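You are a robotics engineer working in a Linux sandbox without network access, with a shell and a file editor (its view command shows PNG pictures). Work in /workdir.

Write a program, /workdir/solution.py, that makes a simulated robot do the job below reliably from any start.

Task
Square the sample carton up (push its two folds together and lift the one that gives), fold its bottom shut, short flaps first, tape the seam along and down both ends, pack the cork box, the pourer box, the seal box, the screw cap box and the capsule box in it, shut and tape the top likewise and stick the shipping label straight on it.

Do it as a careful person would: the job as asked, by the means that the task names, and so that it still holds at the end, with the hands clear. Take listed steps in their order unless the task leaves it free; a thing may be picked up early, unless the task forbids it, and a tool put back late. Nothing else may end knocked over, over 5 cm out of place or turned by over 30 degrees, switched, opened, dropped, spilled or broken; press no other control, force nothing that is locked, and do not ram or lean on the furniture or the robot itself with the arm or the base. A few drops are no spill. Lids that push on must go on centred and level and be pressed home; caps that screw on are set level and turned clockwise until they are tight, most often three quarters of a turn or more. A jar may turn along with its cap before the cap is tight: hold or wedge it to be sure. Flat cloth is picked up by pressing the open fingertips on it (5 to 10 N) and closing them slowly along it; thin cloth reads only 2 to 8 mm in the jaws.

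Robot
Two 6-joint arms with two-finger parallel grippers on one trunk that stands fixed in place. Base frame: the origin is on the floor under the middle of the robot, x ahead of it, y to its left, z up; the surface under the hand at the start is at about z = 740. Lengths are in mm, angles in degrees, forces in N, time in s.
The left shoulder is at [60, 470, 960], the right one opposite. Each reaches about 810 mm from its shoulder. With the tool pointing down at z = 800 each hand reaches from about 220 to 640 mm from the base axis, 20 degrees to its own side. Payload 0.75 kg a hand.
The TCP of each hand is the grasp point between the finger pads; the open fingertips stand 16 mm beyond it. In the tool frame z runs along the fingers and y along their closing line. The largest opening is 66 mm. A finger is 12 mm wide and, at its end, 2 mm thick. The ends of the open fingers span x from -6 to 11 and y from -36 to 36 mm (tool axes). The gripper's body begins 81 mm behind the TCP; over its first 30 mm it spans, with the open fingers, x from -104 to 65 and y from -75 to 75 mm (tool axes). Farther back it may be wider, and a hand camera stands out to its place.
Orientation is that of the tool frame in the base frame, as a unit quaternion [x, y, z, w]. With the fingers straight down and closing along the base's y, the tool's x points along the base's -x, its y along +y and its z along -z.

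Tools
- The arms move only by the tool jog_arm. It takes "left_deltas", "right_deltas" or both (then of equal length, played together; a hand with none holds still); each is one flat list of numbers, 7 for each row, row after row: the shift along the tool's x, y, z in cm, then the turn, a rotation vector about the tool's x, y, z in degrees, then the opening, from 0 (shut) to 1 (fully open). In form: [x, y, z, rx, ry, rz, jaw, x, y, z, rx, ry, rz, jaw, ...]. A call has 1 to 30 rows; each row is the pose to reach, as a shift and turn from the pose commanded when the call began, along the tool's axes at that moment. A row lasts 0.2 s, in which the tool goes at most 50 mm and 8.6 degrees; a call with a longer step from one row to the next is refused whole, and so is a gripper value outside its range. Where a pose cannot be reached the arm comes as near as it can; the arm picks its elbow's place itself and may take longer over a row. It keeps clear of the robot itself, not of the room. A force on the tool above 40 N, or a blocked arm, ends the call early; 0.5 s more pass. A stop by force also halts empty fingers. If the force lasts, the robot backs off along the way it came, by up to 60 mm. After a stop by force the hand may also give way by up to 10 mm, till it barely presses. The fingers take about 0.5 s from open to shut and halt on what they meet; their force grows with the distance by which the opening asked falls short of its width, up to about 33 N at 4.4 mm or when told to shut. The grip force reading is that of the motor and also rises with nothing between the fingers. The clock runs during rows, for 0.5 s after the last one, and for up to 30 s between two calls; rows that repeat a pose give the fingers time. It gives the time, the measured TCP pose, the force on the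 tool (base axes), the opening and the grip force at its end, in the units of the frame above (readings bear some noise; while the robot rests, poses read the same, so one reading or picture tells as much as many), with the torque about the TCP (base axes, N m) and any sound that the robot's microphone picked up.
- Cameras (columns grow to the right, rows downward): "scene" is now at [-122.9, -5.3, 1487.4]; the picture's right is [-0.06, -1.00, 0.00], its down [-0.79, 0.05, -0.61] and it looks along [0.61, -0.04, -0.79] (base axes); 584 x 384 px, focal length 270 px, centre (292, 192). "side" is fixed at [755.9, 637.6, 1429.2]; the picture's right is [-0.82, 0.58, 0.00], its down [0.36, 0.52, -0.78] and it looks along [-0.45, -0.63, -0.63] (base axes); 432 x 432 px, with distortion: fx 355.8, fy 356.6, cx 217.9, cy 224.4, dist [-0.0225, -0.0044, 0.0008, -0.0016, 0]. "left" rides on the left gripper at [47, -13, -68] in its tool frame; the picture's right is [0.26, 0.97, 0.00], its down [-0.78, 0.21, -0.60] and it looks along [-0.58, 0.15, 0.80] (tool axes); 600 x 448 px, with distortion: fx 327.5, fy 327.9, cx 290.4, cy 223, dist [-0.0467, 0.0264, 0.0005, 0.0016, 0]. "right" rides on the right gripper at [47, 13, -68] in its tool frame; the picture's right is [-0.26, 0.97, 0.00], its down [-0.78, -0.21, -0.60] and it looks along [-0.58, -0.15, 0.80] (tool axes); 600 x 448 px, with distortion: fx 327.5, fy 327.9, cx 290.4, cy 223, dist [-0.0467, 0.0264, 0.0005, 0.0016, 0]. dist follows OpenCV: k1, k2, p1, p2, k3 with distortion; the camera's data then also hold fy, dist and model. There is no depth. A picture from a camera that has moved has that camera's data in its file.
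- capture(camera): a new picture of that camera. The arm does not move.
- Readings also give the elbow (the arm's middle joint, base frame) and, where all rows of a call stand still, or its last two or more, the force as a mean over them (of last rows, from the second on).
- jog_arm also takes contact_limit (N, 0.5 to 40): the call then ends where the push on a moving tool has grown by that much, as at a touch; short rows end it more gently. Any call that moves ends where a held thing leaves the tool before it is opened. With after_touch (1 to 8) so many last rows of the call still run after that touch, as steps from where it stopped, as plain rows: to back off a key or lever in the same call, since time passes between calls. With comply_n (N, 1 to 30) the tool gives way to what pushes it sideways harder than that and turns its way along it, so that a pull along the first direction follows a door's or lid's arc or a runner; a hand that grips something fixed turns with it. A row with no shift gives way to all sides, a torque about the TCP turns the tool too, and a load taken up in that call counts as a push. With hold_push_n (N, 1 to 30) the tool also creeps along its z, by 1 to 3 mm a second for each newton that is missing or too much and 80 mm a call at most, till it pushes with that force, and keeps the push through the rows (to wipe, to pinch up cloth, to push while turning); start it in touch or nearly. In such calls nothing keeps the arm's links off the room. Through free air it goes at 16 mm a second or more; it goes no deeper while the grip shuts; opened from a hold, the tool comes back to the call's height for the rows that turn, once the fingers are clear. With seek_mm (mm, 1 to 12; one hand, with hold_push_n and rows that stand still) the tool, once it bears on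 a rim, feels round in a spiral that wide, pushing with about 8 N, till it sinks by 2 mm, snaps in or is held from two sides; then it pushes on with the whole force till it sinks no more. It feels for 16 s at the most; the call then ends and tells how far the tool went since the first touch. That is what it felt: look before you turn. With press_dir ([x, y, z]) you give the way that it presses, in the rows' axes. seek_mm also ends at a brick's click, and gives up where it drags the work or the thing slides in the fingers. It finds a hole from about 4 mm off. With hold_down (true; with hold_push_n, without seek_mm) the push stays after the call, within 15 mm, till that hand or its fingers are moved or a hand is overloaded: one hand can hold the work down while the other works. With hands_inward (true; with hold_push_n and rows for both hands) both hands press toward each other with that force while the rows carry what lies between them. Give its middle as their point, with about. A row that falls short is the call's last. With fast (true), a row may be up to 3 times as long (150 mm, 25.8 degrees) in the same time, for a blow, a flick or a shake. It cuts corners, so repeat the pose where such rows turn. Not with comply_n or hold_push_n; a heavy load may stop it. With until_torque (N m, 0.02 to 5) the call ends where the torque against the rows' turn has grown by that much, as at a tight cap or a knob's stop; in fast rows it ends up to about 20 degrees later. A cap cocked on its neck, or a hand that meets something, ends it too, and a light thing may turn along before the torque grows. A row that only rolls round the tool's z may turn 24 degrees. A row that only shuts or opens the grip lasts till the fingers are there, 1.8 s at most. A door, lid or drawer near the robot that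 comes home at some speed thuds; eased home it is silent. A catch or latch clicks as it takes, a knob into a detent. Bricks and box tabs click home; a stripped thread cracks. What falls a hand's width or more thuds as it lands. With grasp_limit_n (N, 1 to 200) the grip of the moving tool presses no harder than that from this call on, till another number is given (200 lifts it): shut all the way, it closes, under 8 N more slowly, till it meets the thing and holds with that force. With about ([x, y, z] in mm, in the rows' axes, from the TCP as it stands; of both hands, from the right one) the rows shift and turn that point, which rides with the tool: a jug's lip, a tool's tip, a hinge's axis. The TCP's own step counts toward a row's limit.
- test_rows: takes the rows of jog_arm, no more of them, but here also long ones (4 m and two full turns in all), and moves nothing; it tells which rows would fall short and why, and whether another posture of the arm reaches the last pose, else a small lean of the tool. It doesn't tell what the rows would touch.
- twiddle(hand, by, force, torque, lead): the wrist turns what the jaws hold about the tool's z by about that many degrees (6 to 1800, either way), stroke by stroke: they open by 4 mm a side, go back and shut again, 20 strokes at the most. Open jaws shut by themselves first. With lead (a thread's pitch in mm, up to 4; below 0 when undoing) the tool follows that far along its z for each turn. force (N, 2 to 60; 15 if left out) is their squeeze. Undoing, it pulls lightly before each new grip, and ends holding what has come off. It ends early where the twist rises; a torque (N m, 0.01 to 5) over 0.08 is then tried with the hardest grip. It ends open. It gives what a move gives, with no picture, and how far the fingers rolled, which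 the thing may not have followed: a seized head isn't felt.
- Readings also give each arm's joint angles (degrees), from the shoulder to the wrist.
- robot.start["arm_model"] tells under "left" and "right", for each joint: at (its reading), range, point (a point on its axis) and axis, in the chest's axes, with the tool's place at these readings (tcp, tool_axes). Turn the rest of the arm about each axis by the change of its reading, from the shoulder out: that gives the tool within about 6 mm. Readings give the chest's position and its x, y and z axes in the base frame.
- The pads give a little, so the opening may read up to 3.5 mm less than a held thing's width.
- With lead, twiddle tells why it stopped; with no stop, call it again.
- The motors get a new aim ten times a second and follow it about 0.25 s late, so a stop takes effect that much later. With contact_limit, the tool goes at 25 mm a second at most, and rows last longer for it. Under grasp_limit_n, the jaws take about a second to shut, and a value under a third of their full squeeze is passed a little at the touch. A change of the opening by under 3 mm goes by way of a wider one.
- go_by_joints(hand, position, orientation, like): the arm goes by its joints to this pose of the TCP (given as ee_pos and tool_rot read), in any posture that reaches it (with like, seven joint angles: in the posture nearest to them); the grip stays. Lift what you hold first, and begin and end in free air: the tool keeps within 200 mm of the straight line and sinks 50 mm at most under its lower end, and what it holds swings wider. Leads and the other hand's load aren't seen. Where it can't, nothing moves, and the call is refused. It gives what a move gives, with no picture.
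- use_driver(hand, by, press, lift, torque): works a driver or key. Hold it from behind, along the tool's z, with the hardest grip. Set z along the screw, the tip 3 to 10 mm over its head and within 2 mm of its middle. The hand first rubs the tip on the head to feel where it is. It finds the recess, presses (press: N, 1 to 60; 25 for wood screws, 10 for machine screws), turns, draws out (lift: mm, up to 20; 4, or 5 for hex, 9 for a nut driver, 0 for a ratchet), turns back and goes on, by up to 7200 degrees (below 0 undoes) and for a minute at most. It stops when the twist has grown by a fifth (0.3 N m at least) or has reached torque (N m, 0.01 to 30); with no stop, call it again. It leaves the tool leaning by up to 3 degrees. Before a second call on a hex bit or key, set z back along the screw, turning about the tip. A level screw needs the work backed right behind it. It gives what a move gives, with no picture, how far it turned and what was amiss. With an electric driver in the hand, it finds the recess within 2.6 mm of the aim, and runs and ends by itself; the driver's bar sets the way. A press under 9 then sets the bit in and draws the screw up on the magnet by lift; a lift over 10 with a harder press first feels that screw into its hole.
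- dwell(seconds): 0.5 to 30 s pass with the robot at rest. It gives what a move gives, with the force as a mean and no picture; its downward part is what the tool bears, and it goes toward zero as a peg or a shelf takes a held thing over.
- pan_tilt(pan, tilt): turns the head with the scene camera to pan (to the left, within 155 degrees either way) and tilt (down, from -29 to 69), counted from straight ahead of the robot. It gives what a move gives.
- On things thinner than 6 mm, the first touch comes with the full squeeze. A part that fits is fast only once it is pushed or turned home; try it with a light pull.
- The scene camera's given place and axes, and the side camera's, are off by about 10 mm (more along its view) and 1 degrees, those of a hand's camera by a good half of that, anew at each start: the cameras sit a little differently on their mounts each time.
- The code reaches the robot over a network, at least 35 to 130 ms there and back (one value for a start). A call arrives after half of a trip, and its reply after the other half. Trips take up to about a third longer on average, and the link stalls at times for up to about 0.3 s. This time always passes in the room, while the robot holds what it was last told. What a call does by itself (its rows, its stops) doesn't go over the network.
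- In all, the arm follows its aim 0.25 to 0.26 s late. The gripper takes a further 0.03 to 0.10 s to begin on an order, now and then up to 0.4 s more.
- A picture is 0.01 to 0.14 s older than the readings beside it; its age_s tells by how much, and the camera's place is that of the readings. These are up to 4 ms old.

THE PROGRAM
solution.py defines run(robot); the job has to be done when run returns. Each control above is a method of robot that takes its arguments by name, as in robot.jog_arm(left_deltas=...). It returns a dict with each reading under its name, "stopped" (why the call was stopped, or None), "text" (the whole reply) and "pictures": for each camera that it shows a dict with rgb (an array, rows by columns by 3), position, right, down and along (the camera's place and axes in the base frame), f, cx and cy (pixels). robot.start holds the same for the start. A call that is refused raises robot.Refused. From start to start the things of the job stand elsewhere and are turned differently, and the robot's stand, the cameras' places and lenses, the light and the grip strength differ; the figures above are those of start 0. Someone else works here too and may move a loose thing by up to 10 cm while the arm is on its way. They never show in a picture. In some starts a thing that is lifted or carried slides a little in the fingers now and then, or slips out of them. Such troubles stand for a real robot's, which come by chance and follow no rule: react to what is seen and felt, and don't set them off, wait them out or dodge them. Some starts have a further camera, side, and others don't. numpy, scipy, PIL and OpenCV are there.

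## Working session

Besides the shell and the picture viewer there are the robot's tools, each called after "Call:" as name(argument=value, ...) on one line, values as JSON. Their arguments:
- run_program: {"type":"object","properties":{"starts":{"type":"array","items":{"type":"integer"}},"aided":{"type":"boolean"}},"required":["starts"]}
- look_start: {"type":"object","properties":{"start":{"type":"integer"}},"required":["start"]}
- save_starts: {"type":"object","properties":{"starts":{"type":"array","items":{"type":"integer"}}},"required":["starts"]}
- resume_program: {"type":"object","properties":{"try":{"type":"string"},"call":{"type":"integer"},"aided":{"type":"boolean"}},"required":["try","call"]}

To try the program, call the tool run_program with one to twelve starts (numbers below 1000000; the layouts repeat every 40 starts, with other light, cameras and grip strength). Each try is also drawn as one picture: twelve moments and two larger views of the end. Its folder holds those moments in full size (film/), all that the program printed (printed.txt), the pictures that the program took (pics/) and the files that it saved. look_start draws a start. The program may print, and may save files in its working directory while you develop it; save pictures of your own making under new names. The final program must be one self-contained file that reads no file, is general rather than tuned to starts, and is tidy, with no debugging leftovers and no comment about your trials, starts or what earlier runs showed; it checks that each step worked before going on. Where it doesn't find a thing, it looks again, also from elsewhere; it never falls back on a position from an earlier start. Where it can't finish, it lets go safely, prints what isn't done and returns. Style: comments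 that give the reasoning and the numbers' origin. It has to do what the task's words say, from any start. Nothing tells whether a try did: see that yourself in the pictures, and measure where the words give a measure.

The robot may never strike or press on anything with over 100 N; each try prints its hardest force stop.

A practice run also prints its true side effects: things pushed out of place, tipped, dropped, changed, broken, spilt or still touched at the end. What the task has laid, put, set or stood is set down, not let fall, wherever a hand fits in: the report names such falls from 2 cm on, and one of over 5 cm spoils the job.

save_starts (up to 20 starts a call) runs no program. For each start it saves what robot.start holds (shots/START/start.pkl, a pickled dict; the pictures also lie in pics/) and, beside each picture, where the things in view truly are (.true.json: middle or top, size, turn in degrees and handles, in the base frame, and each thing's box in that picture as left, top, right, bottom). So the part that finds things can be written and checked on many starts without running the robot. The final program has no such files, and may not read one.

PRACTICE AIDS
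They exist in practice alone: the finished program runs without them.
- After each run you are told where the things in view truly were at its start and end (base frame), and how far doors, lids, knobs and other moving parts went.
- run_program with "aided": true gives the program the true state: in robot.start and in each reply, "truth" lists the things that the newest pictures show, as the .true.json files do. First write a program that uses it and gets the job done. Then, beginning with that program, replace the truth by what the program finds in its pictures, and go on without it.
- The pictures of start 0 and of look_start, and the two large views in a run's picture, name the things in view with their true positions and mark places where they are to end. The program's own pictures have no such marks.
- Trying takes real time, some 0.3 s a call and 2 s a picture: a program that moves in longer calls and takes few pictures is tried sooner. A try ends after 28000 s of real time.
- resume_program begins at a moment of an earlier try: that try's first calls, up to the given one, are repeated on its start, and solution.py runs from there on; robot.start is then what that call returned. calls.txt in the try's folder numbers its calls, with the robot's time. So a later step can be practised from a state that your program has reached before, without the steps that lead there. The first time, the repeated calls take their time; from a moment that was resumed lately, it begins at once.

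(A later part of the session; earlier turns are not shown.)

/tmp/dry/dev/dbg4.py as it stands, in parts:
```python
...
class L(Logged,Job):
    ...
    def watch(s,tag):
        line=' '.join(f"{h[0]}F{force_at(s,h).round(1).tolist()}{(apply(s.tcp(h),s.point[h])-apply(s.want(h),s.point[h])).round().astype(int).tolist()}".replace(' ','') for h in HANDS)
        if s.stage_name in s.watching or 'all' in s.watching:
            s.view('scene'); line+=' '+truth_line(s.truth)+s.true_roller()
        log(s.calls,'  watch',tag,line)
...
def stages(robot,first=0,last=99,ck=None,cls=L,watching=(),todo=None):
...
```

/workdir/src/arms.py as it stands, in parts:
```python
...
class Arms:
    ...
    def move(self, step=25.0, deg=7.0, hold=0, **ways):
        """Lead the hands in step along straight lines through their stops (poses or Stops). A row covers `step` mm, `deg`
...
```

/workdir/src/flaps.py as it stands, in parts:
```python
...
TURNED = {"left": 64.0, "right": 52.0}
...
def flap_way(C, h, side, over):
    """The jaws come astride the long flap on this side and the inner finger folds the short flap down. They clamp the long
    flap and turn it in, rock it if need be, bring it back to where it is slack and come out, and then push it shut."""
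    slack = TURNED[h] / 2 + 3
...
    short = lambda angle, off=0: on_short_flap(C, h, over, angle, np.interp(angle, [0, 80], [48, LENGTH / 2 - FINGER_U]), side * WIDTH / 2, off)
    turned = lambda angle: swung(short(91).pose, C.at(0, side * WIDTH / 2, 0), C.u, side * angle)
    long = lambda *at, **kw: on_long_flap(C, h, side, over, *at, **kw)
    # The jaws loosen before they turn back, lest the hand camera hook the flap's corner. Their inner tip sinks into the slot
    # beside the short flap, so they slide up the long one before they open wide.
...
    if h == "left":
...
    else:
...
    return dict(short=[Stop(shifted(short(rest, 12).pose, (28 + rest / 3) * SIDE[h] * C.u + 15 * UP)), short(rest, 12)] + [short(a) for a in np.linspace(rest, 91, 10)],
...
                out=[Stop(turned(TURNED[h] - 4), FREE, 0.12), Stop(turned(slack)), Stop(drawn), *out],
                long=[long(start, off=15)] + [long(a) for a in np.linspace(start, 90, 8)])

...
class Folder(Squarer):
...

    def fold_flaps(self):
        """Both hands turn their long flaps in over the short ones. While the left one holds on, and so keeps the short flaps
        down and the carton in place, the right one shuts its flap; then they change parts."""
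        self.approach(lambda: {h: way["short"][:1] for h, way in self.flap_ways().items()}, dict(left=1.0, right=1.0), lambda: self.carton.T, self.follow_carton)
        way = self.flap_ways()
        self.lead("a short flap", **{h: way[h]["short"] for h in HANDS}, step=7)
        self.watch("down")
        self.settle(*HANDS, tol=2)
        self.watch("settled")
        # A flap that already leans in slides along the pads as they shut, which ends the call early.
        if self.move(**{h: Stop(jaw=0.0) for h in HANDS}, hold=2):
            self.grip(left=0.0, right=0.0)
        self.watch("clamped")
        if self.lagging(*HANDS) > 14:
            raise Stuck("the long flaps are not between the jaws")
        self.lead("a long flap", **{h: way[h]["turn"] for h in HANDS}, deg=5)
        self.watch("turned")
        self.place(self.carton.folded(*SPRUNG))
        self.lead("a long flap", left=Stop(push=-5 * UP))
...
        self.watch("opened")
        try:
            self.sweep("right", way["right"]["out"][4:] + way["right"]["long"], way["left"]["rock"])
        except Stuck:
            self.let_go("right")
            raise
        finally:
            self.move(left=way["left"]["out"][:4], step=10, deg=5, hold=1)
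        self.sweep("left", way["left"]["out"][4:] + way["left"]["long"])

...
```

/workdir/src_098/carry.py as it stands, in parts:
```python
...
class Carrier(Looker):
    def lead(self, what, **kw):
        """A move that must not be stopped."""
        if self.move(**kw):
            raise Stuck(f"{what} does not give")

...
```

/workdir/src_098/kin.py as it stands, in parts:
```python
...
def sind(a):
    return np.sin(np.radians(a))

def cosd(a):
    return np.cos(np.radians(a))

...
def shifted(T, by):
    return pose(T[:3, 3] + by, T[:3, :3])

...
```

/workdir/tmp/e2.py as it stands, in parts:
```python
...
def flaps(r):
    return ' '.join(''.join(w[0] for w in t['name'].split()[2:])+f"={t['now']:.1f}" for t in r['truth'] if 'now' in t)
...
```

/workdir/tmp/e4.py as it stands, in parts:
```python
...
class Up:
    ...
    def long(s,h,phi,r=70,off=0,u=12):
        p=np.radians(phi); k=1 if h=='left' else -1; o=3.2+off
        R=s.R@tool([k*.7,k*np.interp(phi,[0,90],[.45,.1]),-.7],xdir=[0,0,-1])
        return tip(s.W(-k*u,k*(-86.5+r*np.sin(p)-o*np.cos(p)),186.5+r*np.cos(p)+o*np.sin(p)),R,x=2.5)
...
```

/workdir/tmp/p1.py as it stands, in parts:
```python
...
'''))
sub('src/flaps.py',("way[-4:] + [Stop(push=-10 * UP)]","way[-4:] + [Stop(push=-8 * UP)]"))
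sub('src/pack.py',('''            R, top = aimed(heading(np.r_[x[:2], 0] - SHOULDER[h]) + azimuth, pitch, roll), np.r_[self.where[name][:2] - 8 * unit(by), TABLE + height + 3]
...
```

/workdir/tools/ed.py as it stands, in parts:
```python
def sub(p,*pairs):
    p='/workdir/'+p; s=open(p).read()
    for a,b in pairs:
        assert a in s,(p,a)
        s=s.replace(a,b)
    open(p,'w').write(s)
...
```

View /workdir/tmp/a.png

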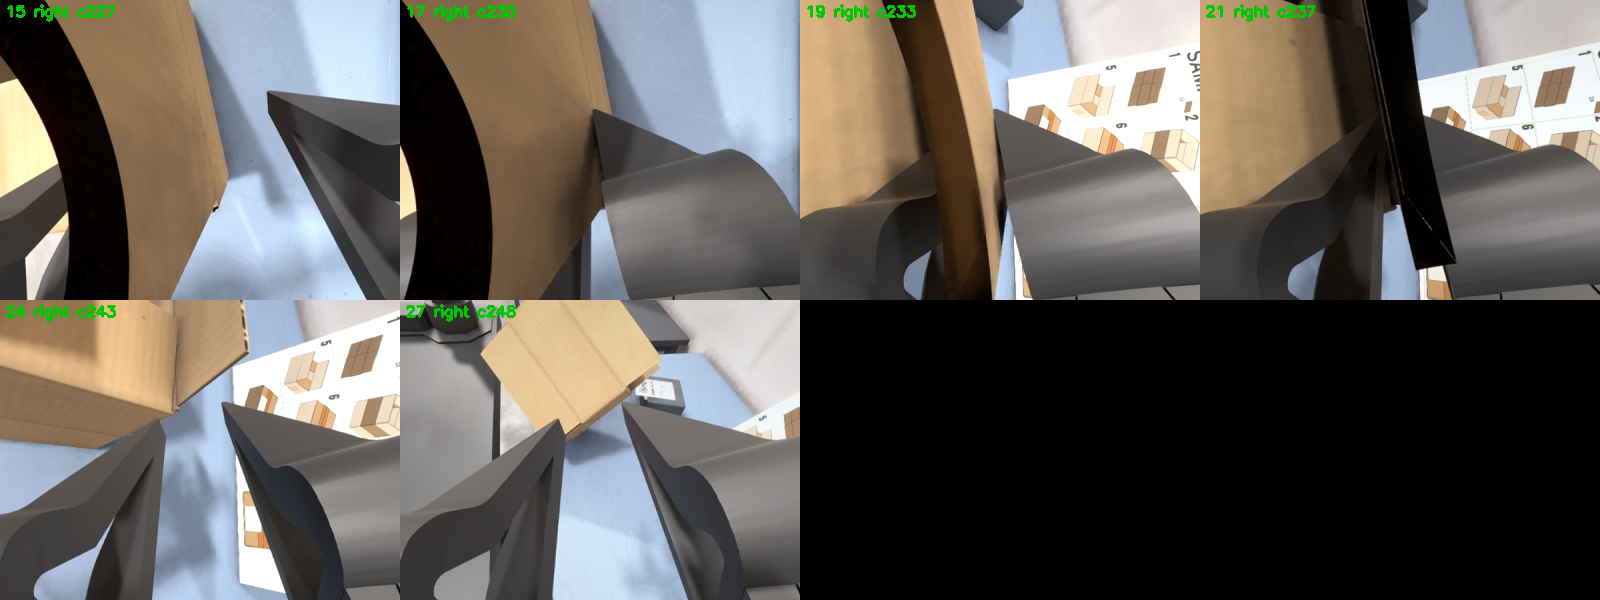

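```bash
cd /workdir && python - <<'E'
import sys; sys.path.insert(0,'tools')
from ed import *
sub('src/flaps.py',
('''        out = [Stop(drawn, jaw=1.0), long(slack, 32, 24)]
    else:
        out = [Stop(drawn, jaw=0.4), Stop(shifted(drawn, 48 * C.u)), long(slack, off=22, u=145)]
''','''        opened, around = Stop(drawn, jaw=1.0), [long(slack - 6, 32, 24)]
    else:
        opened, around = Stop(drawn, jaw=0.4), [Stop(shifted(drawn, 48 * C.u)), long(slack - 6, off=22, u=145)]
'''),
('''                out=[Stop(turned(TURNED[h] - 4), FREE, 0.12), Stop(turned(slack)), Stop(drawn), *out],
''','''                out=[Stop(turned(TURNED[h] - 4), FREE, 0.12), Stop(turned(slack)), Stop(drawn), opened],
                around=around,
'''),
('''        self.lead("a long flap", **{h: way[h]["turn"] for h in HANDS}, deg=5)
''','''        self.move(**{h: way[h]["turn"] for h in HANDS}, deg=5)
'''),
('''        self.lead("a long flap", left=Stop(push=-5 * UP))
        self.lead("a long flap", right=way["right"]["out"][:4], step=10, deg=5, hold=1)
''','''        self.move(left=Stop(push=-5 * UP))
        self.unclamp("right", way["right"]["out"])
'''),
('''way["right"]["out"][4:] +''','''way["right"]["around"] +'''),
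('''            self.move(left=way["left"]["out"][:4], step=10, deg=5, hold=1)
''','''            self.unclamp("left", way["left"]["out"])
'''),
('''way["left"]["out"][4:] +''','''way["left"]["around"] +'''),
('''    def fold_flaps(self):
''','''    def unclamp(self, h, way):
        """A call ends when the flap comes away from the pads, which here is the purpose; so such a step is given again."""
        for stop in way:
            if self.move(**{h: stop}, step=10, deg=5):
                self.move(**{h: stop}, step=10, deg=5)
            self.watch("unclamp")

    def fold_flaps(self):
'''))
E
cat > solution.py <<'E'
import sys; sys.path.insert(0,'/workdir/dev')
from dbg4 import *
class Done(Exception): pass
class X(L):
    def let_go(s,*a): raise Done
    def move_carton(s,*a): raise Done
def run(robot): stages(robot,3,3,'099_start99_s2',X,watching=('all',))
E
```

```text
(no output)
```

Call:
resume_program(try="099_start99", call=193, aided=true)

```text
start 99: the program ran to its end; ended at 435 s after 71 calls; force stops 0; side effects: none; picture: runs/104_start99/film.png
truly, at the start (base frame, mm): sample carton middle [351.0, -196.0, 742.0], turned -81.0 degrees; cork box middle [334.0, 27.0, 759.0], turned -56.0 degrees; sample carton inside top [307.0, -203.0, 828.0], turned -81.0 degrees; pourer box middle [427.0, 26.0, 760.0], turned -85.0 degrees; seal box middle [358.0, 248.0, 757.0], turned 5.0 degrees; screw cap box middle [517.0, 34.0, 758.0], turned -91.0 degrees; capsule box middle [412.0, 164.0, 760.0], turned 151.0 degrees; shipping label middle [617.0, 121.0, 815.0], turned -108.0 degrees; clamp disc middle [375.0, 765.0, 750.0], turned -90.0 degrees; sample carton left wall middle [345.0, -161.0, 749.0], turned to 2.0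 degrees (shut 90.0, open 0.0); sample carton left bottom flap middle [256.0, -175.0, 749.0], turned to 0.0 degrees (shut 90.0, open 0.0); sample carton front bottom flap middle [258.0, -211.0, 742.0], turned to 0.0 degrees (shut 90.0, open 0.0); sample carton left top flap middle [434.0, -146.0, 749.0], turned to 0.0 degrees (shut 90.0, open 0.0); sample carton front top flap middle [443.0, -180.0, 742.0], turned to 0.0 degrees (shut 90.0, open 0.0); sample carton back wall middle [378.0, -363.0, 752.0], turned to 178.0 degrees (shut 90.0, open 0.0); sample carton back bottom flap middle [285.0, -378.0, 752.0], turned to 0.0 degrees (shut 90.0, open 0.0)
truly, at the end (base frame, mm): sample carton middle [269.0, -136.0, 876.0], turned -92.0 degrees; cork box middle [402.0, 335.0, 759.0], turned 0.0 degrees; sample carton inside top [356.0, -139.0, 921.0], turned -92.0 degrees; pourer box middle [528.0, 332.0, 760.0], turned 90.0 degrees; seal box middle [358.0, 248.0, 757.0], turned 5.0 degrees; screw cap box middle [462.0, 233.0, 758.0], turned 0.0 degrees; capsule box middle [412.0, 164.0, 760.0], turned 151.0 degrees; shipping label middle [617.0, 121.0, 815.0], turned -108.0 degrees; sample carton left bottom flap middle [358.0, -60.0, 925.0], turned to 87.3 degrees (shut 90.0, open 0.0); sample carton back bottom flap middle [409.0, -141.0, 954.0], turned to 51.2 degrees (shut 90.0, open 0.0); sample carton front bottom flap middle [301.0, -137.0, 956.0], turned to 48.2 degrees (shut 90.0, open 0.0); sample carton right bottom flap middle [354.0, -218.0, 925.0], turned to 87.5 degrees (shut 90.0, open 0.0); sample carton left wall middle [359.0, -17.0, 876.0], turned to 89.7 degrees (shut 90.0, open 0.0); sample carton back wall middle [443.0, -142.0, 876.0],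 turned to 90.3 degrees (shut 90.0, open 0.0); sample carton right wall middle [353.0, -261.0, 876.0], turned to 89.7 degrees (shut 90.0, open 0.0); sample carton left top flap middle [359.0, -17.0, 787.0], turned to 0.0 degrees (shut 90.0, open 0.0)
truly, parts that move: sample carton left wall turns from 90 (shut) to 0 (open) degrees: 2 at the start, 2 to 90.5 on the way, 89.7 at the end; sample carton left bottom flap turns from 90 (shut) to 0 (open) degrees: 0 at the start, 0 to 105.9 on the way, 87.3 at the end; sample carton front bottom flap turns from 90 (shut) to 0 (open) degrees: 0 at the start, -0.2 to 88.9 on the way, 48.2 at the end; sample carton left top flap turns from 90 (shut) to 0 (open) degrees: 0 at the start, 0 to 0 on the way, 0 at the end; sample carton front top flap turns from 90 (shut) to 0 (open) degrees: 0 at the start, -2.4 to 0 on the way, -2.4 at the end; sample carton back wall turns from 90 (shut) to 0 (open) degrees: 178 at the start, 89.5 to 178 on the way, 90.3 at the end; sample carton back bottom flap turns from 90 (shut) to 0 (open) degrees: 0 at the start, 0 to 90.3 on the way, 51.2 at the end; sample carton right wall turns from 90 (shut) to 0 (open) degrees: 85.9 at the start, 85.9 to 90.5 on the way, 89.7 at the end
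FAILED close_bottom Done()
```

```bash
cd /workdir && grep "watch\|styles\|REPLY" runs/104_start99/log.txt | tail -n +5 | cut -c1-230
```

```text
221   watch down lF[0.4,-0.7,-4.2][-1,1,-1] rF[0.8,-1.4,-3.5][-3,3,-1] c[360, -135, 876] yaw -85.8 tilt 0.1 th 87.7 [91, 89, 0, 0]
225   watch settled lF[0.1,-0.5,-4.1][0,1,-1] rF[-0.2,-2.1,-2.7][-2,4,-2] c[361, -135, 876] yaw -85.8 tilt 0.0 th 87.7 [91, 90, 0, 0]
227   watch clamped lF[0.3,-2.0,-4.3][0,2,-2] rF[-0.2,1.0,-3.6][1,-3,-2] c[363, -136, 876] yaw -86.0 tilt 0.1 th 88.3 [87, 85, 0, 0]
229   watch turned lF[-1.2,-1.3,-5.2][5,1,3] rF[4.4,4.2,-6.9][0,-3,1] c[364, -136, 876] yaw -86.9 tilt 0.2 th 89.6 [106, 89, 54, 48]
232   watch unclamp lF[-1.0,-2.9,-6.6][6,3,4] rF[5.3,4.7,-4.8][0,-1,7] c[363, -134, 878] yaw -87.0 tilt 1.0 th 90.1 [106, 88, 55, 39]
233 REPLY stopped in row 4 (right hand): the held thing left the tool; the commanded pose is now the measured one []
235   watch unclamp lF[-1.3,-3.5,-6.9][8,4,5] rF[3.0,4.4,-4.0][3,-4,6] c[365, -134, 880] yaw -86.9 tilt 1.5 th 90.2 [100, 88, 55, 33]
237   watch unclamp lF[-0.5,-3.4,-7.1][4,3,5] rF[2.2,5.4,-1.2][3,-8,-2] c[359, -140, 884] yaw -89.0 tilt 3.9 th 90.5 [87, 88, 55, 33]
239   watch unclamp lF[-0.3,-2.9,-7.2][3,2,6] rF[5.8,4.4,-3.6][-4,-1,2] c[358, -140, 883] yaw -89.1 tilt 3.1 th 90.0 [88, 88, 55, 33]
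240   watch opened lF[-0.3,-2.9,-7.2][3,2,6] rF[5.8,4.4,-3.6][-4,-1,2] c[358, -140, 883] yaw -89.1 tilt 3.1 th 90.0 [88, 88, 55, 33]
242   watch 50 lF[0.7,-1.8,-6.9][-1,0,5] rF[-1.6,2.3,-2.8][4,-5,1] c[353, -142, 881] yaw -89.4 tilt 2.2 th 89.6 [88, 87, 55, 43]
244   watch 90 lF[0.2,-2.2,-6.8][1,1,5] rF[0.5,3.2,-10.1][3,-5,3] c[355, -142, 881] yaw -89.5 tilt 2.3 th 89.7 [90, 90, 54, 90]
246   watch unclamp lF[-0.1,-4.6,-3.8][4,3,10] rF[0.2,3.1,-8.8][3,-6,-1] c[354, -140, 877] yaw -91.4 tilt 0.3 th 90.0 [90, 90, 42, 90]
247 REPLY stopped in row 2 (left hand): the held thing left the tool; the commanded pose is now the measured one []
249   watch unclamp lF[-0.6,1.0,-0.4][2,-1,3] rF[0.2,3.1,-9.4][3,-5,1] c[354, -139, 876] yaw -91.3 tilt 0.1 th 90.0 [90, 90, 30, 88]
251   watch unclamp lF[-0.5,1.6,0.6][0,-1,-1] rF[0.3,3.1,-9.5][3,-5,1] c[354, -139, 876] yaw -91.5 tilt 0.1 th 90.0 [90, 90, 30, 87]
253   watch unclamp lF[-0.1,0.6,-0.9][0,-2,4] rF[0.3,3.2,-9.6][3,-5,1] c[355, -139, 876] yaw -91.6 tilt 0.1 th 90.1 [91, 90, 30, 87]
255   watch 50 lF[1.3,3.6,-0.0][-5,-4,-4] rF[0.2,3.2,-9.8][4,-5,2] c[355, -139, 876] yaw -91.7 tilt 0.2 th 90.2 [90, 90, 53, 86]
257   watch 90 lF[-0.0,3.5,-7.2][-5,-5,1] rF[0.1,3.4,-9.7][4,-6,2] c[357, -139, 876] yaw -91.4 tilt 0.1 th 89.9 [90, 90, 88, 90]
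```

```bash
cd /workdir && python - <<'E'
import sys; sys.path.insert(0,'tools')
from ed import *
sub('src/flaps.py',
('''    # The jaws loosen before they turn back, lest the hand camera hook the flap's corner. Their inner tip sinks into the slot
    # beside the short flap, so they slide up the long one before they open wide.
    drawn = shifted(turned(slack), 20 * (cosd(slack) * UP - side * sind(slack) * C.v))
''','''    # The inner fingertip lies deep in the crease, where the flap would pinch it as it springs back. So the jaws first loosen
    # and slide up the flap, and only then turn back.
    drawn = lambda angle, r: shifted(turned(angle), r * (cosd(angle) * UP - side * sind(angle) * C.v))
'''),
('Stop(drawn, jaw=1.0)','Stop(drawn(slack, 20), jaw=1.0)'),
('Stop(drawn, jaw=0.4), [Stop(shifted(drawn, 48 * C.u))','Stop(drawn(slack, 20), jaw=0.4), [Stop(shifted(drawn(slack, 20), 48 * C.u))'),
('out=[Stop(turned(TURNED[h] - 4), FREE, 0.12), Stop(turned(slack)), Stop(drawn), opened],','out=[Stop(turned(TURNED[h] - 4), FREE, 0.12), Stop(drawn(TURNED[h] - 6, 15)), Stop(drawn(slack, 20)), opened],'),
)
E
```

```text
(no output)
```

Call:
resume_program(try="099_start99", call=193, aided=true)

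```text
start 99: the program ran to its end; ended at 438 s after 74 calls; force stops 0; side effects: none; picture: runs/105_start99/film.png
truly, at the start (base frame, mm): sample carton middle [351.0, -196.0, 742.0], turned -81.0 degrees; cork box middle [334.0, 27.0, 759.0], turned -56.0 degrees; sample carton inside top [307.0, -203.0, 828.0], turned -81.0 degrees; pourer box middle [427.0, 26.0, 760.0], turned -85.0 degrees; seal box middle [358.0, 248.0, 757.0], turned 5.0 degrees; screw cap box middle [517.0, 34.0, 758.0], turned -91.0 degrees; capsule box middle [412.0, 164.0, 760.0], turned 151.0 degrees; shipping label middle [617.0, 121.0, 815.0], turned -108.0 degrees; clamp disc middle [375.0, 765.0, 750.0], turned -90.0 degrees; sample carton left wall middle [345.0, -161.0, 749.0], turned to 2.0 degrees (shut 90.0, open 0.0); sample carton left bottom flap middle [256.0, -175.0, 749.0], turned to 0.0 degrees (shut 90.0, open 0.0); sample carton front bottom flap middle [258.0, -211.0, 742.0], turned to 0.0 degrees (shut 90.0, open 0.0); sample carton left top flap middle [434.0, -146.0, 749.0], turned to 0.0 degrees (shut 90.0, open 0.0); sample carton front top flap middle [443.0, -180.0, 742.0], turned to 0.0 degrees (shut 90.0, open 0.0); sample carton back wall middle [378.0, -363.0, 752.0], turned to 178.0 degrees (shut 90.0, open 0.0); sample carton back bottom flap middle [285.0, -378.0, 752.0], turned to 0.0 degrees (shut 90.0, open 0.0)
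truly, at the end (base frame, mm): sample carton middle [274.0, -147.0, 876.0], turned -89.0 degrees; cork box middle [402.0, 335.0, 759.0], turned 0.0 degrees; sample carton inside top [361.0, -145.0, 921.0], turned -89.0 degrees; pourer box middle [528.0, 332.0, 760.0], turned 90.0 degrees; seal box middle [358.0, 248.0, 757.0], turned 5.0 degrees; screw cap box middle [462.0, 233.0, 758.0], turned 0.0 degrees; capsule box middle [412.0, 164.0, 760.0], turned 151.0 degrees; shipping label middle [617.0, 121.0, 815.0], turned -108.0 degrees; sample carton back bottom flap middle [414.0, -143.0, 954.0], turned to 50.9 degrees (shut 90.0, open 0.0); sample carton left bottom flap middle [359.0, -66.0, 925.0], turned to 87.5 degrees (shut 90.0, open 0.0); sample carton front bottom flap middle [306.0, -146.0, 956.0], turned to 48.5 degrees (shut 90.0, open 0.0); sample carton right bottom flap middle [362.0, -223.0, 925.0], turned to 87.3 degrees (shut 90.0, open 0.0); sample carton left wall middle [358.0, -23.0, 876.0], turned to 90.0 degrees (shut 90.0, open 0.0); sample carton back wall middle [448.0, -143.0, 876.0], turned to 90.0 degrees (shut 90.0, open 0.0); sample carton right wall middle [364.0, -266.0, 876.0], turned to 90.0 degrees (shut 90.0, open 0.0); sample carton left top flap middle [358.0, -23.0, 787.0], turned to 0.0 degrees (shut 90.0, open 0.0)
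truly, parts that move: sample carton left wall turns from 90 (shut) to 0 (open) degrees: 2 at the start, 2 to 91.4 on the way, 90 at the end; sample carton left bottom flap turns from 90 (shut) to 0 (open) degrees: 0 at the start, 0 to 105.7 on the way, 87.5 at the end; sample carton front bottom flap turns from 90 (shut) to 0 (open) degrees: 0 at the start, -0.2 to 89.1 on the way, 48.5 at the end; sample carton left top flap turns from 90 (shut) to 0 (open) degrees: 0 at the start, 0 to 0 on the way, 0 at the end; sample carton front top flap turns from 90 (shut) to 0 (open) degrees: 0 at the start, -1.9 to 0 on the way, -1.9 at the end; sample carton back wall turns from 90 (shut) to 0 (open) degrees: 178 at the start, 88.6 to 178 on the way, 90 at the end; sample carton back bottom flap turns from 90 (shut) to 0 (open) degrees: 0 at the start, -0.1 to 90.3 on the way, 50.9 at the end; sample carton right wall turns from 90 (shut) to 0 (open) degrees: 85.9 at the start, 85.9 to 91.4 on the way, 90 at the end
FAILED close_bottom Done()
```

```bash
cd /workdir && grep "watch\|styles\|REPLY" runs/105_start99/log.txt | tail -n +5 | cut -c1-230
```

```text
224   watch down lF[-0.9,4.4,-2.5][-1,-3,0] rF[0.5,-0.9,-3.4][-2,2,-1] c[361, -138, 876] yaw -84.9 tilt 0.0 th 87.7 [91, 90, 0, 0]
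228   watch settled lF[1.0,-1.2,-4.6][-3,0,0] rF[0.5,-1.4,-3.2][-3,3,-2] c[361, -139, 876] yaw -84.8 tilt 0.1 th 87.7 [91, 90, 0, 0]
230   watch clamped lF[1.5,-4.9,-5.6][-1,4,-1] rF[0.1,0.9,-3.5][0,-3,-2] c[361, -140, 876] yaw -85.0 tilt 0.1 th 87.8 [86, 87, 1, 0]
232   watch turned lF[-0.4,-4.9,-6.0][5,5,3] rF[-0.3,0.2,-4.3][1,-1,1] c[364, -137, 876] yaw -85.5 tilt 0.1 th 89.0 [106, 89, 56, 48]
235   watch unclamp lF[-0.7,-5.1,-7.1][7,5,4] rF[-0.8,-0.5,-2.1][3,2,8] c[366, -137, 879] yaw -85.5 tilt 1.2 th 89.8 [106, 88, 56, 39]
237   watch unclamp lF[0.2,-4.9,-7.2][3,4,4] rF[-4.2,-1.6,-0.4][6,-1,6] c[360, -141, 883] yaw -86.5 tilt 3.4 th 90.2 [94, 88, 56, 37]
238 REPLY stopped in row 4 (right hand): the held thing left the tool; the commanded pose is now the measured one []
240   watch unclamp lF[0.1,-4.7,-7.2][3,4,4] rF[1.1,2.0,-1.6][1,-2,3] c[361, -142, 885] yaw -86.3 tilt 4.3 th 89.9 [89, 88, 56, 34]
242   watch unclamp lF[0.0,-4.7,-7.2][3,4,5] rF[1.6,1.8,-2.3][1,-1,4] c[361, -142, 884] yaw -86.2 tilt 4.0 th 89.4 [89, 87, 56, 33]
243   watch opened lF[0.0,-4.7,-7.2][3,4,5] rF[1.6,1.8,-2.3][1,-1,4] c[361, -142, 884] yaw -86.2 tilt 4.0 th 89.4 [89, 87, 56, 33]
245   watch 50 lF[1.2,-4.0,-7.1][-1,2,4] rF[-2.6,1.4,-3.1][5,-4,3] c[355, -144, 883] yaw -86.6 tilt 3.1 th 89.3 [90, 87, 56, 43]
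247   watch 90 lF[1.0,-4.5,-7.2][0,3,4] rF[0.1,3.5,-10.6][5,-5,4] c[356, -143, 883] yaw -87.0 tilt 3.1 th 89.6 [90, 90, 56, 90]
249   watch unclamp lF[0.8,-5.6,-3.9][2,3,10] rF[-0.2,4.1,-9.2][5,-8,0] c[356, -143, 877] yaw -88.4 tilt 0.6 th 89.7 [90, 90, 44, 90]
250 REPLY stopped in row 2 (left hand): the held thing left the tool; the commanded pose is now the measured one []
251 REPLY stopped in row 2 (left hand): the held thing left the tool; the commanded pose is now the measured one []
252   watch unclamp lF[0.0,0.0,0.0][0,0,0] rF[-0.8,4.4,-10.0][8,-9,2] c[358, -145, 876] yaw -89.4 tilt 0.1 th 91.4 [90, 89, 48, 86]
254   watch unclamp lF[-0.1,1.4,1.5][-1,0,-4] rF[-0.8,4.5,-10.2][8,-9,2] c[358, -145, 876] yaw -89.3 tilt 0.0 th 91.3 [90, 89, 31, 86]
256   watch unclamp lF[0.6,-0.6,-1.2][-2,-1,4] rF[-0.7,4.6,-10.4][8,-9,3] c[358, -145, 876] yaw -89.4 tilt 0.0 th 91.4 [90, 89, 31, 85]
258   watch 50 lF[2.8,1.0,-0.8][-8,-2,-5] rF[-0.9,4.7,-10.6][8,-9,3] c[359, -145, 876] yaw -89.5 tilt 0.1 th 91.4 [90, 89, 50, 84]
260   watch 90 lF[1.3,1.5,-7.9][-7,-4,0] rF[-0.9,4.8,-10.6][9,-10,3] c[361, -145, 876] yaw -89.5 tilt 0.2 th 91.4 [90, 90, 89, 90]
```

```bash
cd /workdir && cp dev/stub.py solution.py && cat dev/stub.py && wc -l src/*.py
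```

```text
import sys; sys.path.insert(0,'/workdir/dev')
from dbg4 import *
def run(robot): stages(robot,watching=('all',))
   173 src/arms.py
   109 src/body.py
   125 src/carry.py
   203 src/flaps.py
   293 src/handle.py
   246 src/job.py
   137 src/kin.py
    84 src/label.py
   257 src/look.py
   239 src/pack.py
   153 src/plan.py
    69 src/shapes.py
   220 src/sight.py
   237 src/square.py
  2545 total
```

```bash
cd /workdir && cat src/flaps.py
```

```text
from square import *

# ---- Folding the flaps ----

# The four flaps' angles when let go: a flap springs back to a little over half of its greatest bend. After the short
# ones are tucked in; after all are folded; under the tape or a hand; and what a folding that broke off may leave.
TUCKED, SPRUNG, SHUT = (52, 52, 0, 0), (87, 87, 48, 48), (90, 90, 90, 90)
HALF_DONE = [(87, 87, 25, 48), (87, 87, 48, 25), (87, 87, 25, 25), TUCKED]
# A long flap locks against the edge of a short one that is not quite down, so the short ones must be held while it starts.
# Each hand does both: its jaws come astride a long flap, the inner finger pressing the short flap down. At this distance from
# the middle and this pitch, the finger's belly clears the short crease and the jaws' rail clears the long flap.
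FINGER_U, FINGER_PITCH = 96.0, 49.0
# Turned in this far, a long flap holds the short ones down; at half of it, it is then nearly free of stress and can be let go.
# A short flap wedges between the long ones while their angles add up to less than 77 degrees (twice the angle of friction).
# So the left hand, which holds on, turns till its inner finger lies flat; the right wrist allows less.
TURNED = {"left": 64.0, "right": 52.0}
# Where the hands push the long flaps. The right one pushes near the middle, so that it doesn't turn the carton.
PUSH_U = {"left": -FINGER_U, "right": -15.0}

def flap_side(C, h):
    """On which side of the seam this hand works: at the corner that is still a little sharp, so that its push squares the
    carton. Overturning swaps those corners."""
    return SIDE[h] * (1 if C.rim == BOTTOM_UP else -1)

def fingers_inward(C, h, over, pitch=FINGER_PITCH, roll=0):
    """Tool axes for a hand that comes from its own end of the carton; over: whether its camera is above."""
    return turn(C.u, roll) @ aimed(C.yaw - C.skew + 90 + 90 * SIDE[h], pitch, 180 * over)

def on_short_flap(C, h, over, angle, r, v, off=0, pitch=FINGER_PITCH):
    """The open fingertips on the short flap at this hand's end, r from its crease; the middle between them is at v.
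    The push is what the crease's spring (50 to 105 N mm) takes, so the soft arm stays on its way."""
    x = np.interp(angle - pitch, [-15, 15], [9, -4] if over else [-4, 9])
    torque = np.interp(angle, [0, 12, 90], [0, 50, 105]) * (off == 0)
    return Stop(tip_at(C.on_flap(SIDE[h] > 0, angle, r, v, off), fingers_inward(C, h, over, pitch), x), (-SIDE[h] * cosd(angle) * C.u - sind(angle) * UP) * torque / r, 1.0)

def tucking_way(C, h, over):
    """Both open fingertips push the short flap in: one near its middle, one toward the corner that is still a little sharp.
    The flap only fits between the long ones when the corners are square, so it squares the tube as it enters."""
    def at(angle, off=0):
        D = C.placed(C.x, C.y, C.yaw, np.interp(angle, [0, 20], [C.skew, 0]))
        return on_short_flap(D, h, over, angle, np.interp(angle, [0, 90], [56, 43]), 20 * SIDE[h] * (C.rim == BOTTOM_UP), off, 37)

    return [at(0, 35), at(0, 8)] + [at(angle) for angle in np.linspace(0, 100, 11)] + [at(80), at(55, 1), at(35, 25)]

def on_long_flap(C, h, side, over, angle, r=53.5, off=0, u=None):
    """The left hand's outer fingertip on the long flap on this side, or the right hand's shut ones, leaning out to clear it."""
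    R, jaw = (fingers_inward(C, h, over), 1.0) if h == "left" else (fingers_inward(C, h, over, 58, -14 * side), 0.0)
    T = tip_at(C.on_flap(2 + (side > 0), angle, r, u or PUSH_U[h], off), R, x=-4 if over else 9, y=(35 * jaw - 2) * np.sign(side * C.v @ R[:, 1]))
    return Stop(T, (-side * cosd(angle) * C.v - sind(angle) * UP) * (0.5 + angle / 30) * (off == 0), jaw)

def flap_way(C, h, side, over):
    """The jaws come astride the long flap on this side and the inner finger folds the short flap down. They clamp the long
    flap and turn it in, rock it if need be, bring it back to where it is slack and come out, and then push it shut."""
    slack = TURNED[h] / 2 + 3
    C, rest, start = C.folded(), min(C.flaps[SIDE[h] > 0] - 10, 50), max(C.flaps[2 + (side > 0)], slack - 6)
    short = lambda angle, off=0: on_short_flap(C, h, over, angle, np.interp(angle, [0, 80], [48, LENGTH / 2 - FINGER_U]), side * WIDTH / 2, off)
    turned = lambda angle: swung(short(91).pose, C.at(0, side * WIDTH / 2, 0), C.u, side * angle)
    long = lambda *at, **kw: on_long_flap(C, h, side, over, *at, **kw)
    # The inner fingertip lies deep in the crease, where the flap would pinch it as it springs back. So the jaws first loosen
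    # and slide up the flap, and only then turn back.
    drawn = lambda angle, r: shifted(turned(angle), r * (cosd(angle) * UP - side * sind(angle) * C.v))
    if h == "left":
        opened, around = Stop(drawn(slack, 20), jaw=1.0), [long(slack - 6, 32, 24)]
    else:
        opened, around = Stop(drawn(slack, 20), jaw=0.4), [Stop(shifted(drawn(slack, 20), 48 * C.u)), long(slack - 6, off=22, u=145)]
    return dict(short=[Stop(shifted(short(rest, 12).pose, (28 + rest / 3) * SIDE[h] * C.u + 15 * UP)), short(rest, 12)] + [short(a) for a in np.linspace(rest, 91, 10)],
                turn=[Stop(turned(a)) for a in np.linspace(0, TURNED[h], 4)[1:]],
                rock=[Stop(turned(TURNED[h] - back)) for back in (12, 0, 20, 0, 28, 0)],
                out=[Stop(turned(TURNED[h] - 4), FREE, 0.12), Stop(drawn(TURNED[h] - 6, 15)), Stop(drawn(slack, 20)), opened],
                around=around,
                long=[long(start, off=15)] + [long(a) for a in np.linspace(start, 90, 8)])

def pressing_way(C):
    """The left hand comes down astride the seam, a fingertip on each long flap. Its camera, below, looks along the seam."""
    on = on_long_flap(C.folded(), "left", 1, 0, 90, u=-82).pose
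    return [Stop(shifted(on, z * UP - back * C.u), -force * UP, 1.0) for back, z, force in ((25, 75, 0), (0, 58, 0), (0, 40, 1), (0, 0, 6), (0, 0, 10))]

class Folder(Squarer):
    def best_flap_style(self, C, h, room):
        poses = lambda style: [stop.pose for part in flap_way(C, h, *style).values() for stop in part]
        return best_of([(flap_side(C, h), over) for over in (0, 1)], lambda style, floor: self.rate(h, poses(style), hand_points(66), room, floor))

    def lagging(self, *hands):
        return max(gap(self.tcp(h), self.want(h))[0] for h in hands)

    def best_tuck(self, C, h, room):
        return best_of((0, 1), lambda over, floor: self.rate(h, poses_of(tucking_way(C, h, over)), hand_points(66), room, floor))

    def tuck(self):
        """Fold both short flaps at once, so that the two pushes cancel."""
        plan = lambda: {h: tucking_way(self.carton, h, self.best_tuck(self.carton, h, self.room(["carton"]))[1]) for h in HANDS}
        self.approach(plan, dict(left=1.0, right=1.0), lambda: self.carton.T, self.follow_carton)
        way = plan()
        for part in (slice(0, 5), slice(5, 9), slice(9, 13), slice(13, None)):
            self.lead("a short flap", **{h: way[h][part] for h in HANDS}, step=7)
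            self.watch("tuck")
        self.place(self.carton.folded(*TUCKED))
        self.follow_carton(self.glance(*HANDS))

    def flap_ways(self):
        C, room = self.carton, self.room(["carton"])
        return {h: flap_way(C, h, *self.best_flap_style(C, h, room)[1]) for h in HANDS}

    def wedged(self):
        """How far the right hand's long flap is behind its aim: by what that hand lags and by what the carton has pushed the left one along."""
        lag = {h: (self.tcp(h) - self.want(h))[:3, 3] for h in HANDS}
        return (lag["right"] - lag["left"]) @ self.carton.v * flap_side(self.carton, "right")

    def sweep(self, h, way, rocking=()):
        """Push a long flap shut. Halfway, a lag of over 12 mm means that it has caught on a short flap's edge. The left hand
        then eases its own flap and turns it in again, which lets the short flaps slip over and under."""
        self.trim[h] = np.zeros(6)
        self.lead("a long flap", **{h: way[:-4]}, step=12)
        self.watch("50")
        for back, forth in zip(rocking[::2], rocking[1::2]):
            if self.wedged() > 12:
                self.lead("a long flap", left=[back, forth], deg=5)
                self.watch(f"rocked {self.wedged():.0f}")
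        if self.lagging(h) < 18:
            self.lead("a long flap", **{h: way[-4:] + [Stop(push=-8 * UP)]}, step=7)
            self.watch("90")
        if self.lagging(h) > 16:
            raise Stuck("the flaps jam")

    def unclamp(self, h, way):
        """A call ends when the flap comes away from the pads, which here is the purpose; so such a step is given again."""
        for stop in way:
            if self.move(**{h: stop}, step=10, deg=5):
                self.move(**{h: stop}, step=10, deg=5)
            self.watch("unclamp")

    def fold_flaps(self):
        """Both hands turn their long flaps in over the short ones. While the left one holds on, and so keeps the short flaps
        down and the carton in place, the right one shuts its flap; then they change parts."""
        self.approach(lambda: {h: way["short"][:1] for h, way in self.flap_ways().items()}, dict(left=1.0, right=1.0), lambda: self.carton.T, self.follow_carton)
        way = self.flap_ways()
        self.lead("a short flap", **{h: way[h]["short"] for h in HANDS}, step=7)
        self.watch("down")
        self.settle(*HANDS, tol=2)
        self.watch("settled")
        # A flap that already leans in slides along the pads as they shut, which ends the call early.
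        if self.move(**{h: Stop(jaw=0.0) for h in HANDS}, hold=2):
            self.grip(left=0.0, right=0.0)
        self.watch("clamped")
        if self.lagging(*HANDS) > 14:
            raise Stuck("the long flaps are not between the jaws")
        self.move(**{h: way[h]["turn"] for h in HANDS}, deg=5)
        self.watch("turned")
        self.place(self.carton.folded(*SPRUNG))
        self.move(left=Stop(push=-5 * UP))
        self.unclamp("right", way["right"]["out"])
        self.watch("opened")
        try:
            self.sweep("right", way["right"]["around"] + way["right"]["long"], way["left"]["rock"])
        except Stuck:
            self.let_go("right")
            raise
        finally:
            self.unclamp("left", way["left"]["out"])
        self.sweep("left", way["left"]["around"] + way["left"]["long"])

    def finish_flaps(self):
        """One long flap already holds the short ones down: that one is pressed shut first, and then the other goes freely."""
        plan = lambda: {h: [Stop(shifted(way["long"][0].pose, 45 * UP)), *way["long"]] for h, way in self.flap_ways().items()}
        way = self.approach(plan, dict(left=1.0, right=0.0), lambda: self.carton.T, self.follow_carton)
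        left_first = self.carton.flaps[2 + (self.carton.rim == UPRIGHT)] > 40
        for h in HANDS if left_first else HANDS[::-1]:
            self.sweep(h, way[h])

    def flaps_in_reach(self):
        C, room = self.carton, self.room(["carton"])
        return all(self.best_flap_style(C, h, room)[0] > -3 for h in HANDS)

    def shut_flaps(self, home):
        """Fold the short flaps in and the long ones over them; let go, the long ones spring back halfway. A carton that has
        got out of reach is first carried back to `home`."""
        for _ in range(4):
            try:
                if not self.flaps_in_reach():
                    self.carry(lambda C: shifting(C, home))
                if not any(self.carton.flaps):
                    self.tuck()
                self.finish_flaps() if max(self.carton.flaps[2:]) > 40 else self.fold_flaps()
                self.lead("a long flap", right=[Stop(push=FREE), shifted(self.want("right"), 90 * UP + 40 * self.carton.u)], step=20)
                self.lift_left()
                self.place(self.carton.folded(*SPRUNG))
            except Stuck as trouble:
                self.note("trouble", trouble, None)
                print(f"Folding again, as {trouble}.")
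                self.let_go()
            self.follow_carton(self.glance(*HANDS), *{SPRUNG, *HALF_DONE} - {self.carton.flaps})
            if self.carton.flaps == SPRUNG:
                return
        raise Stuck("the flaps do not fold")

    def press_shut(self):
        plan = lambda: {"left": pressing_way(self.carton)}
        self.lead("the long flaps", **self.approach(plan, dict(left=1.0), lambda: self.carton.T, self.follow_carton), step=8)
        self.place(self.carton.folded(*SHUT))
        self.watch("pressed")

    def lift_left(self):
        self.lead("the flaps", left=[Stop(push=FREE), shifted(self.want("left"), 90 * UP)], step=14)
```

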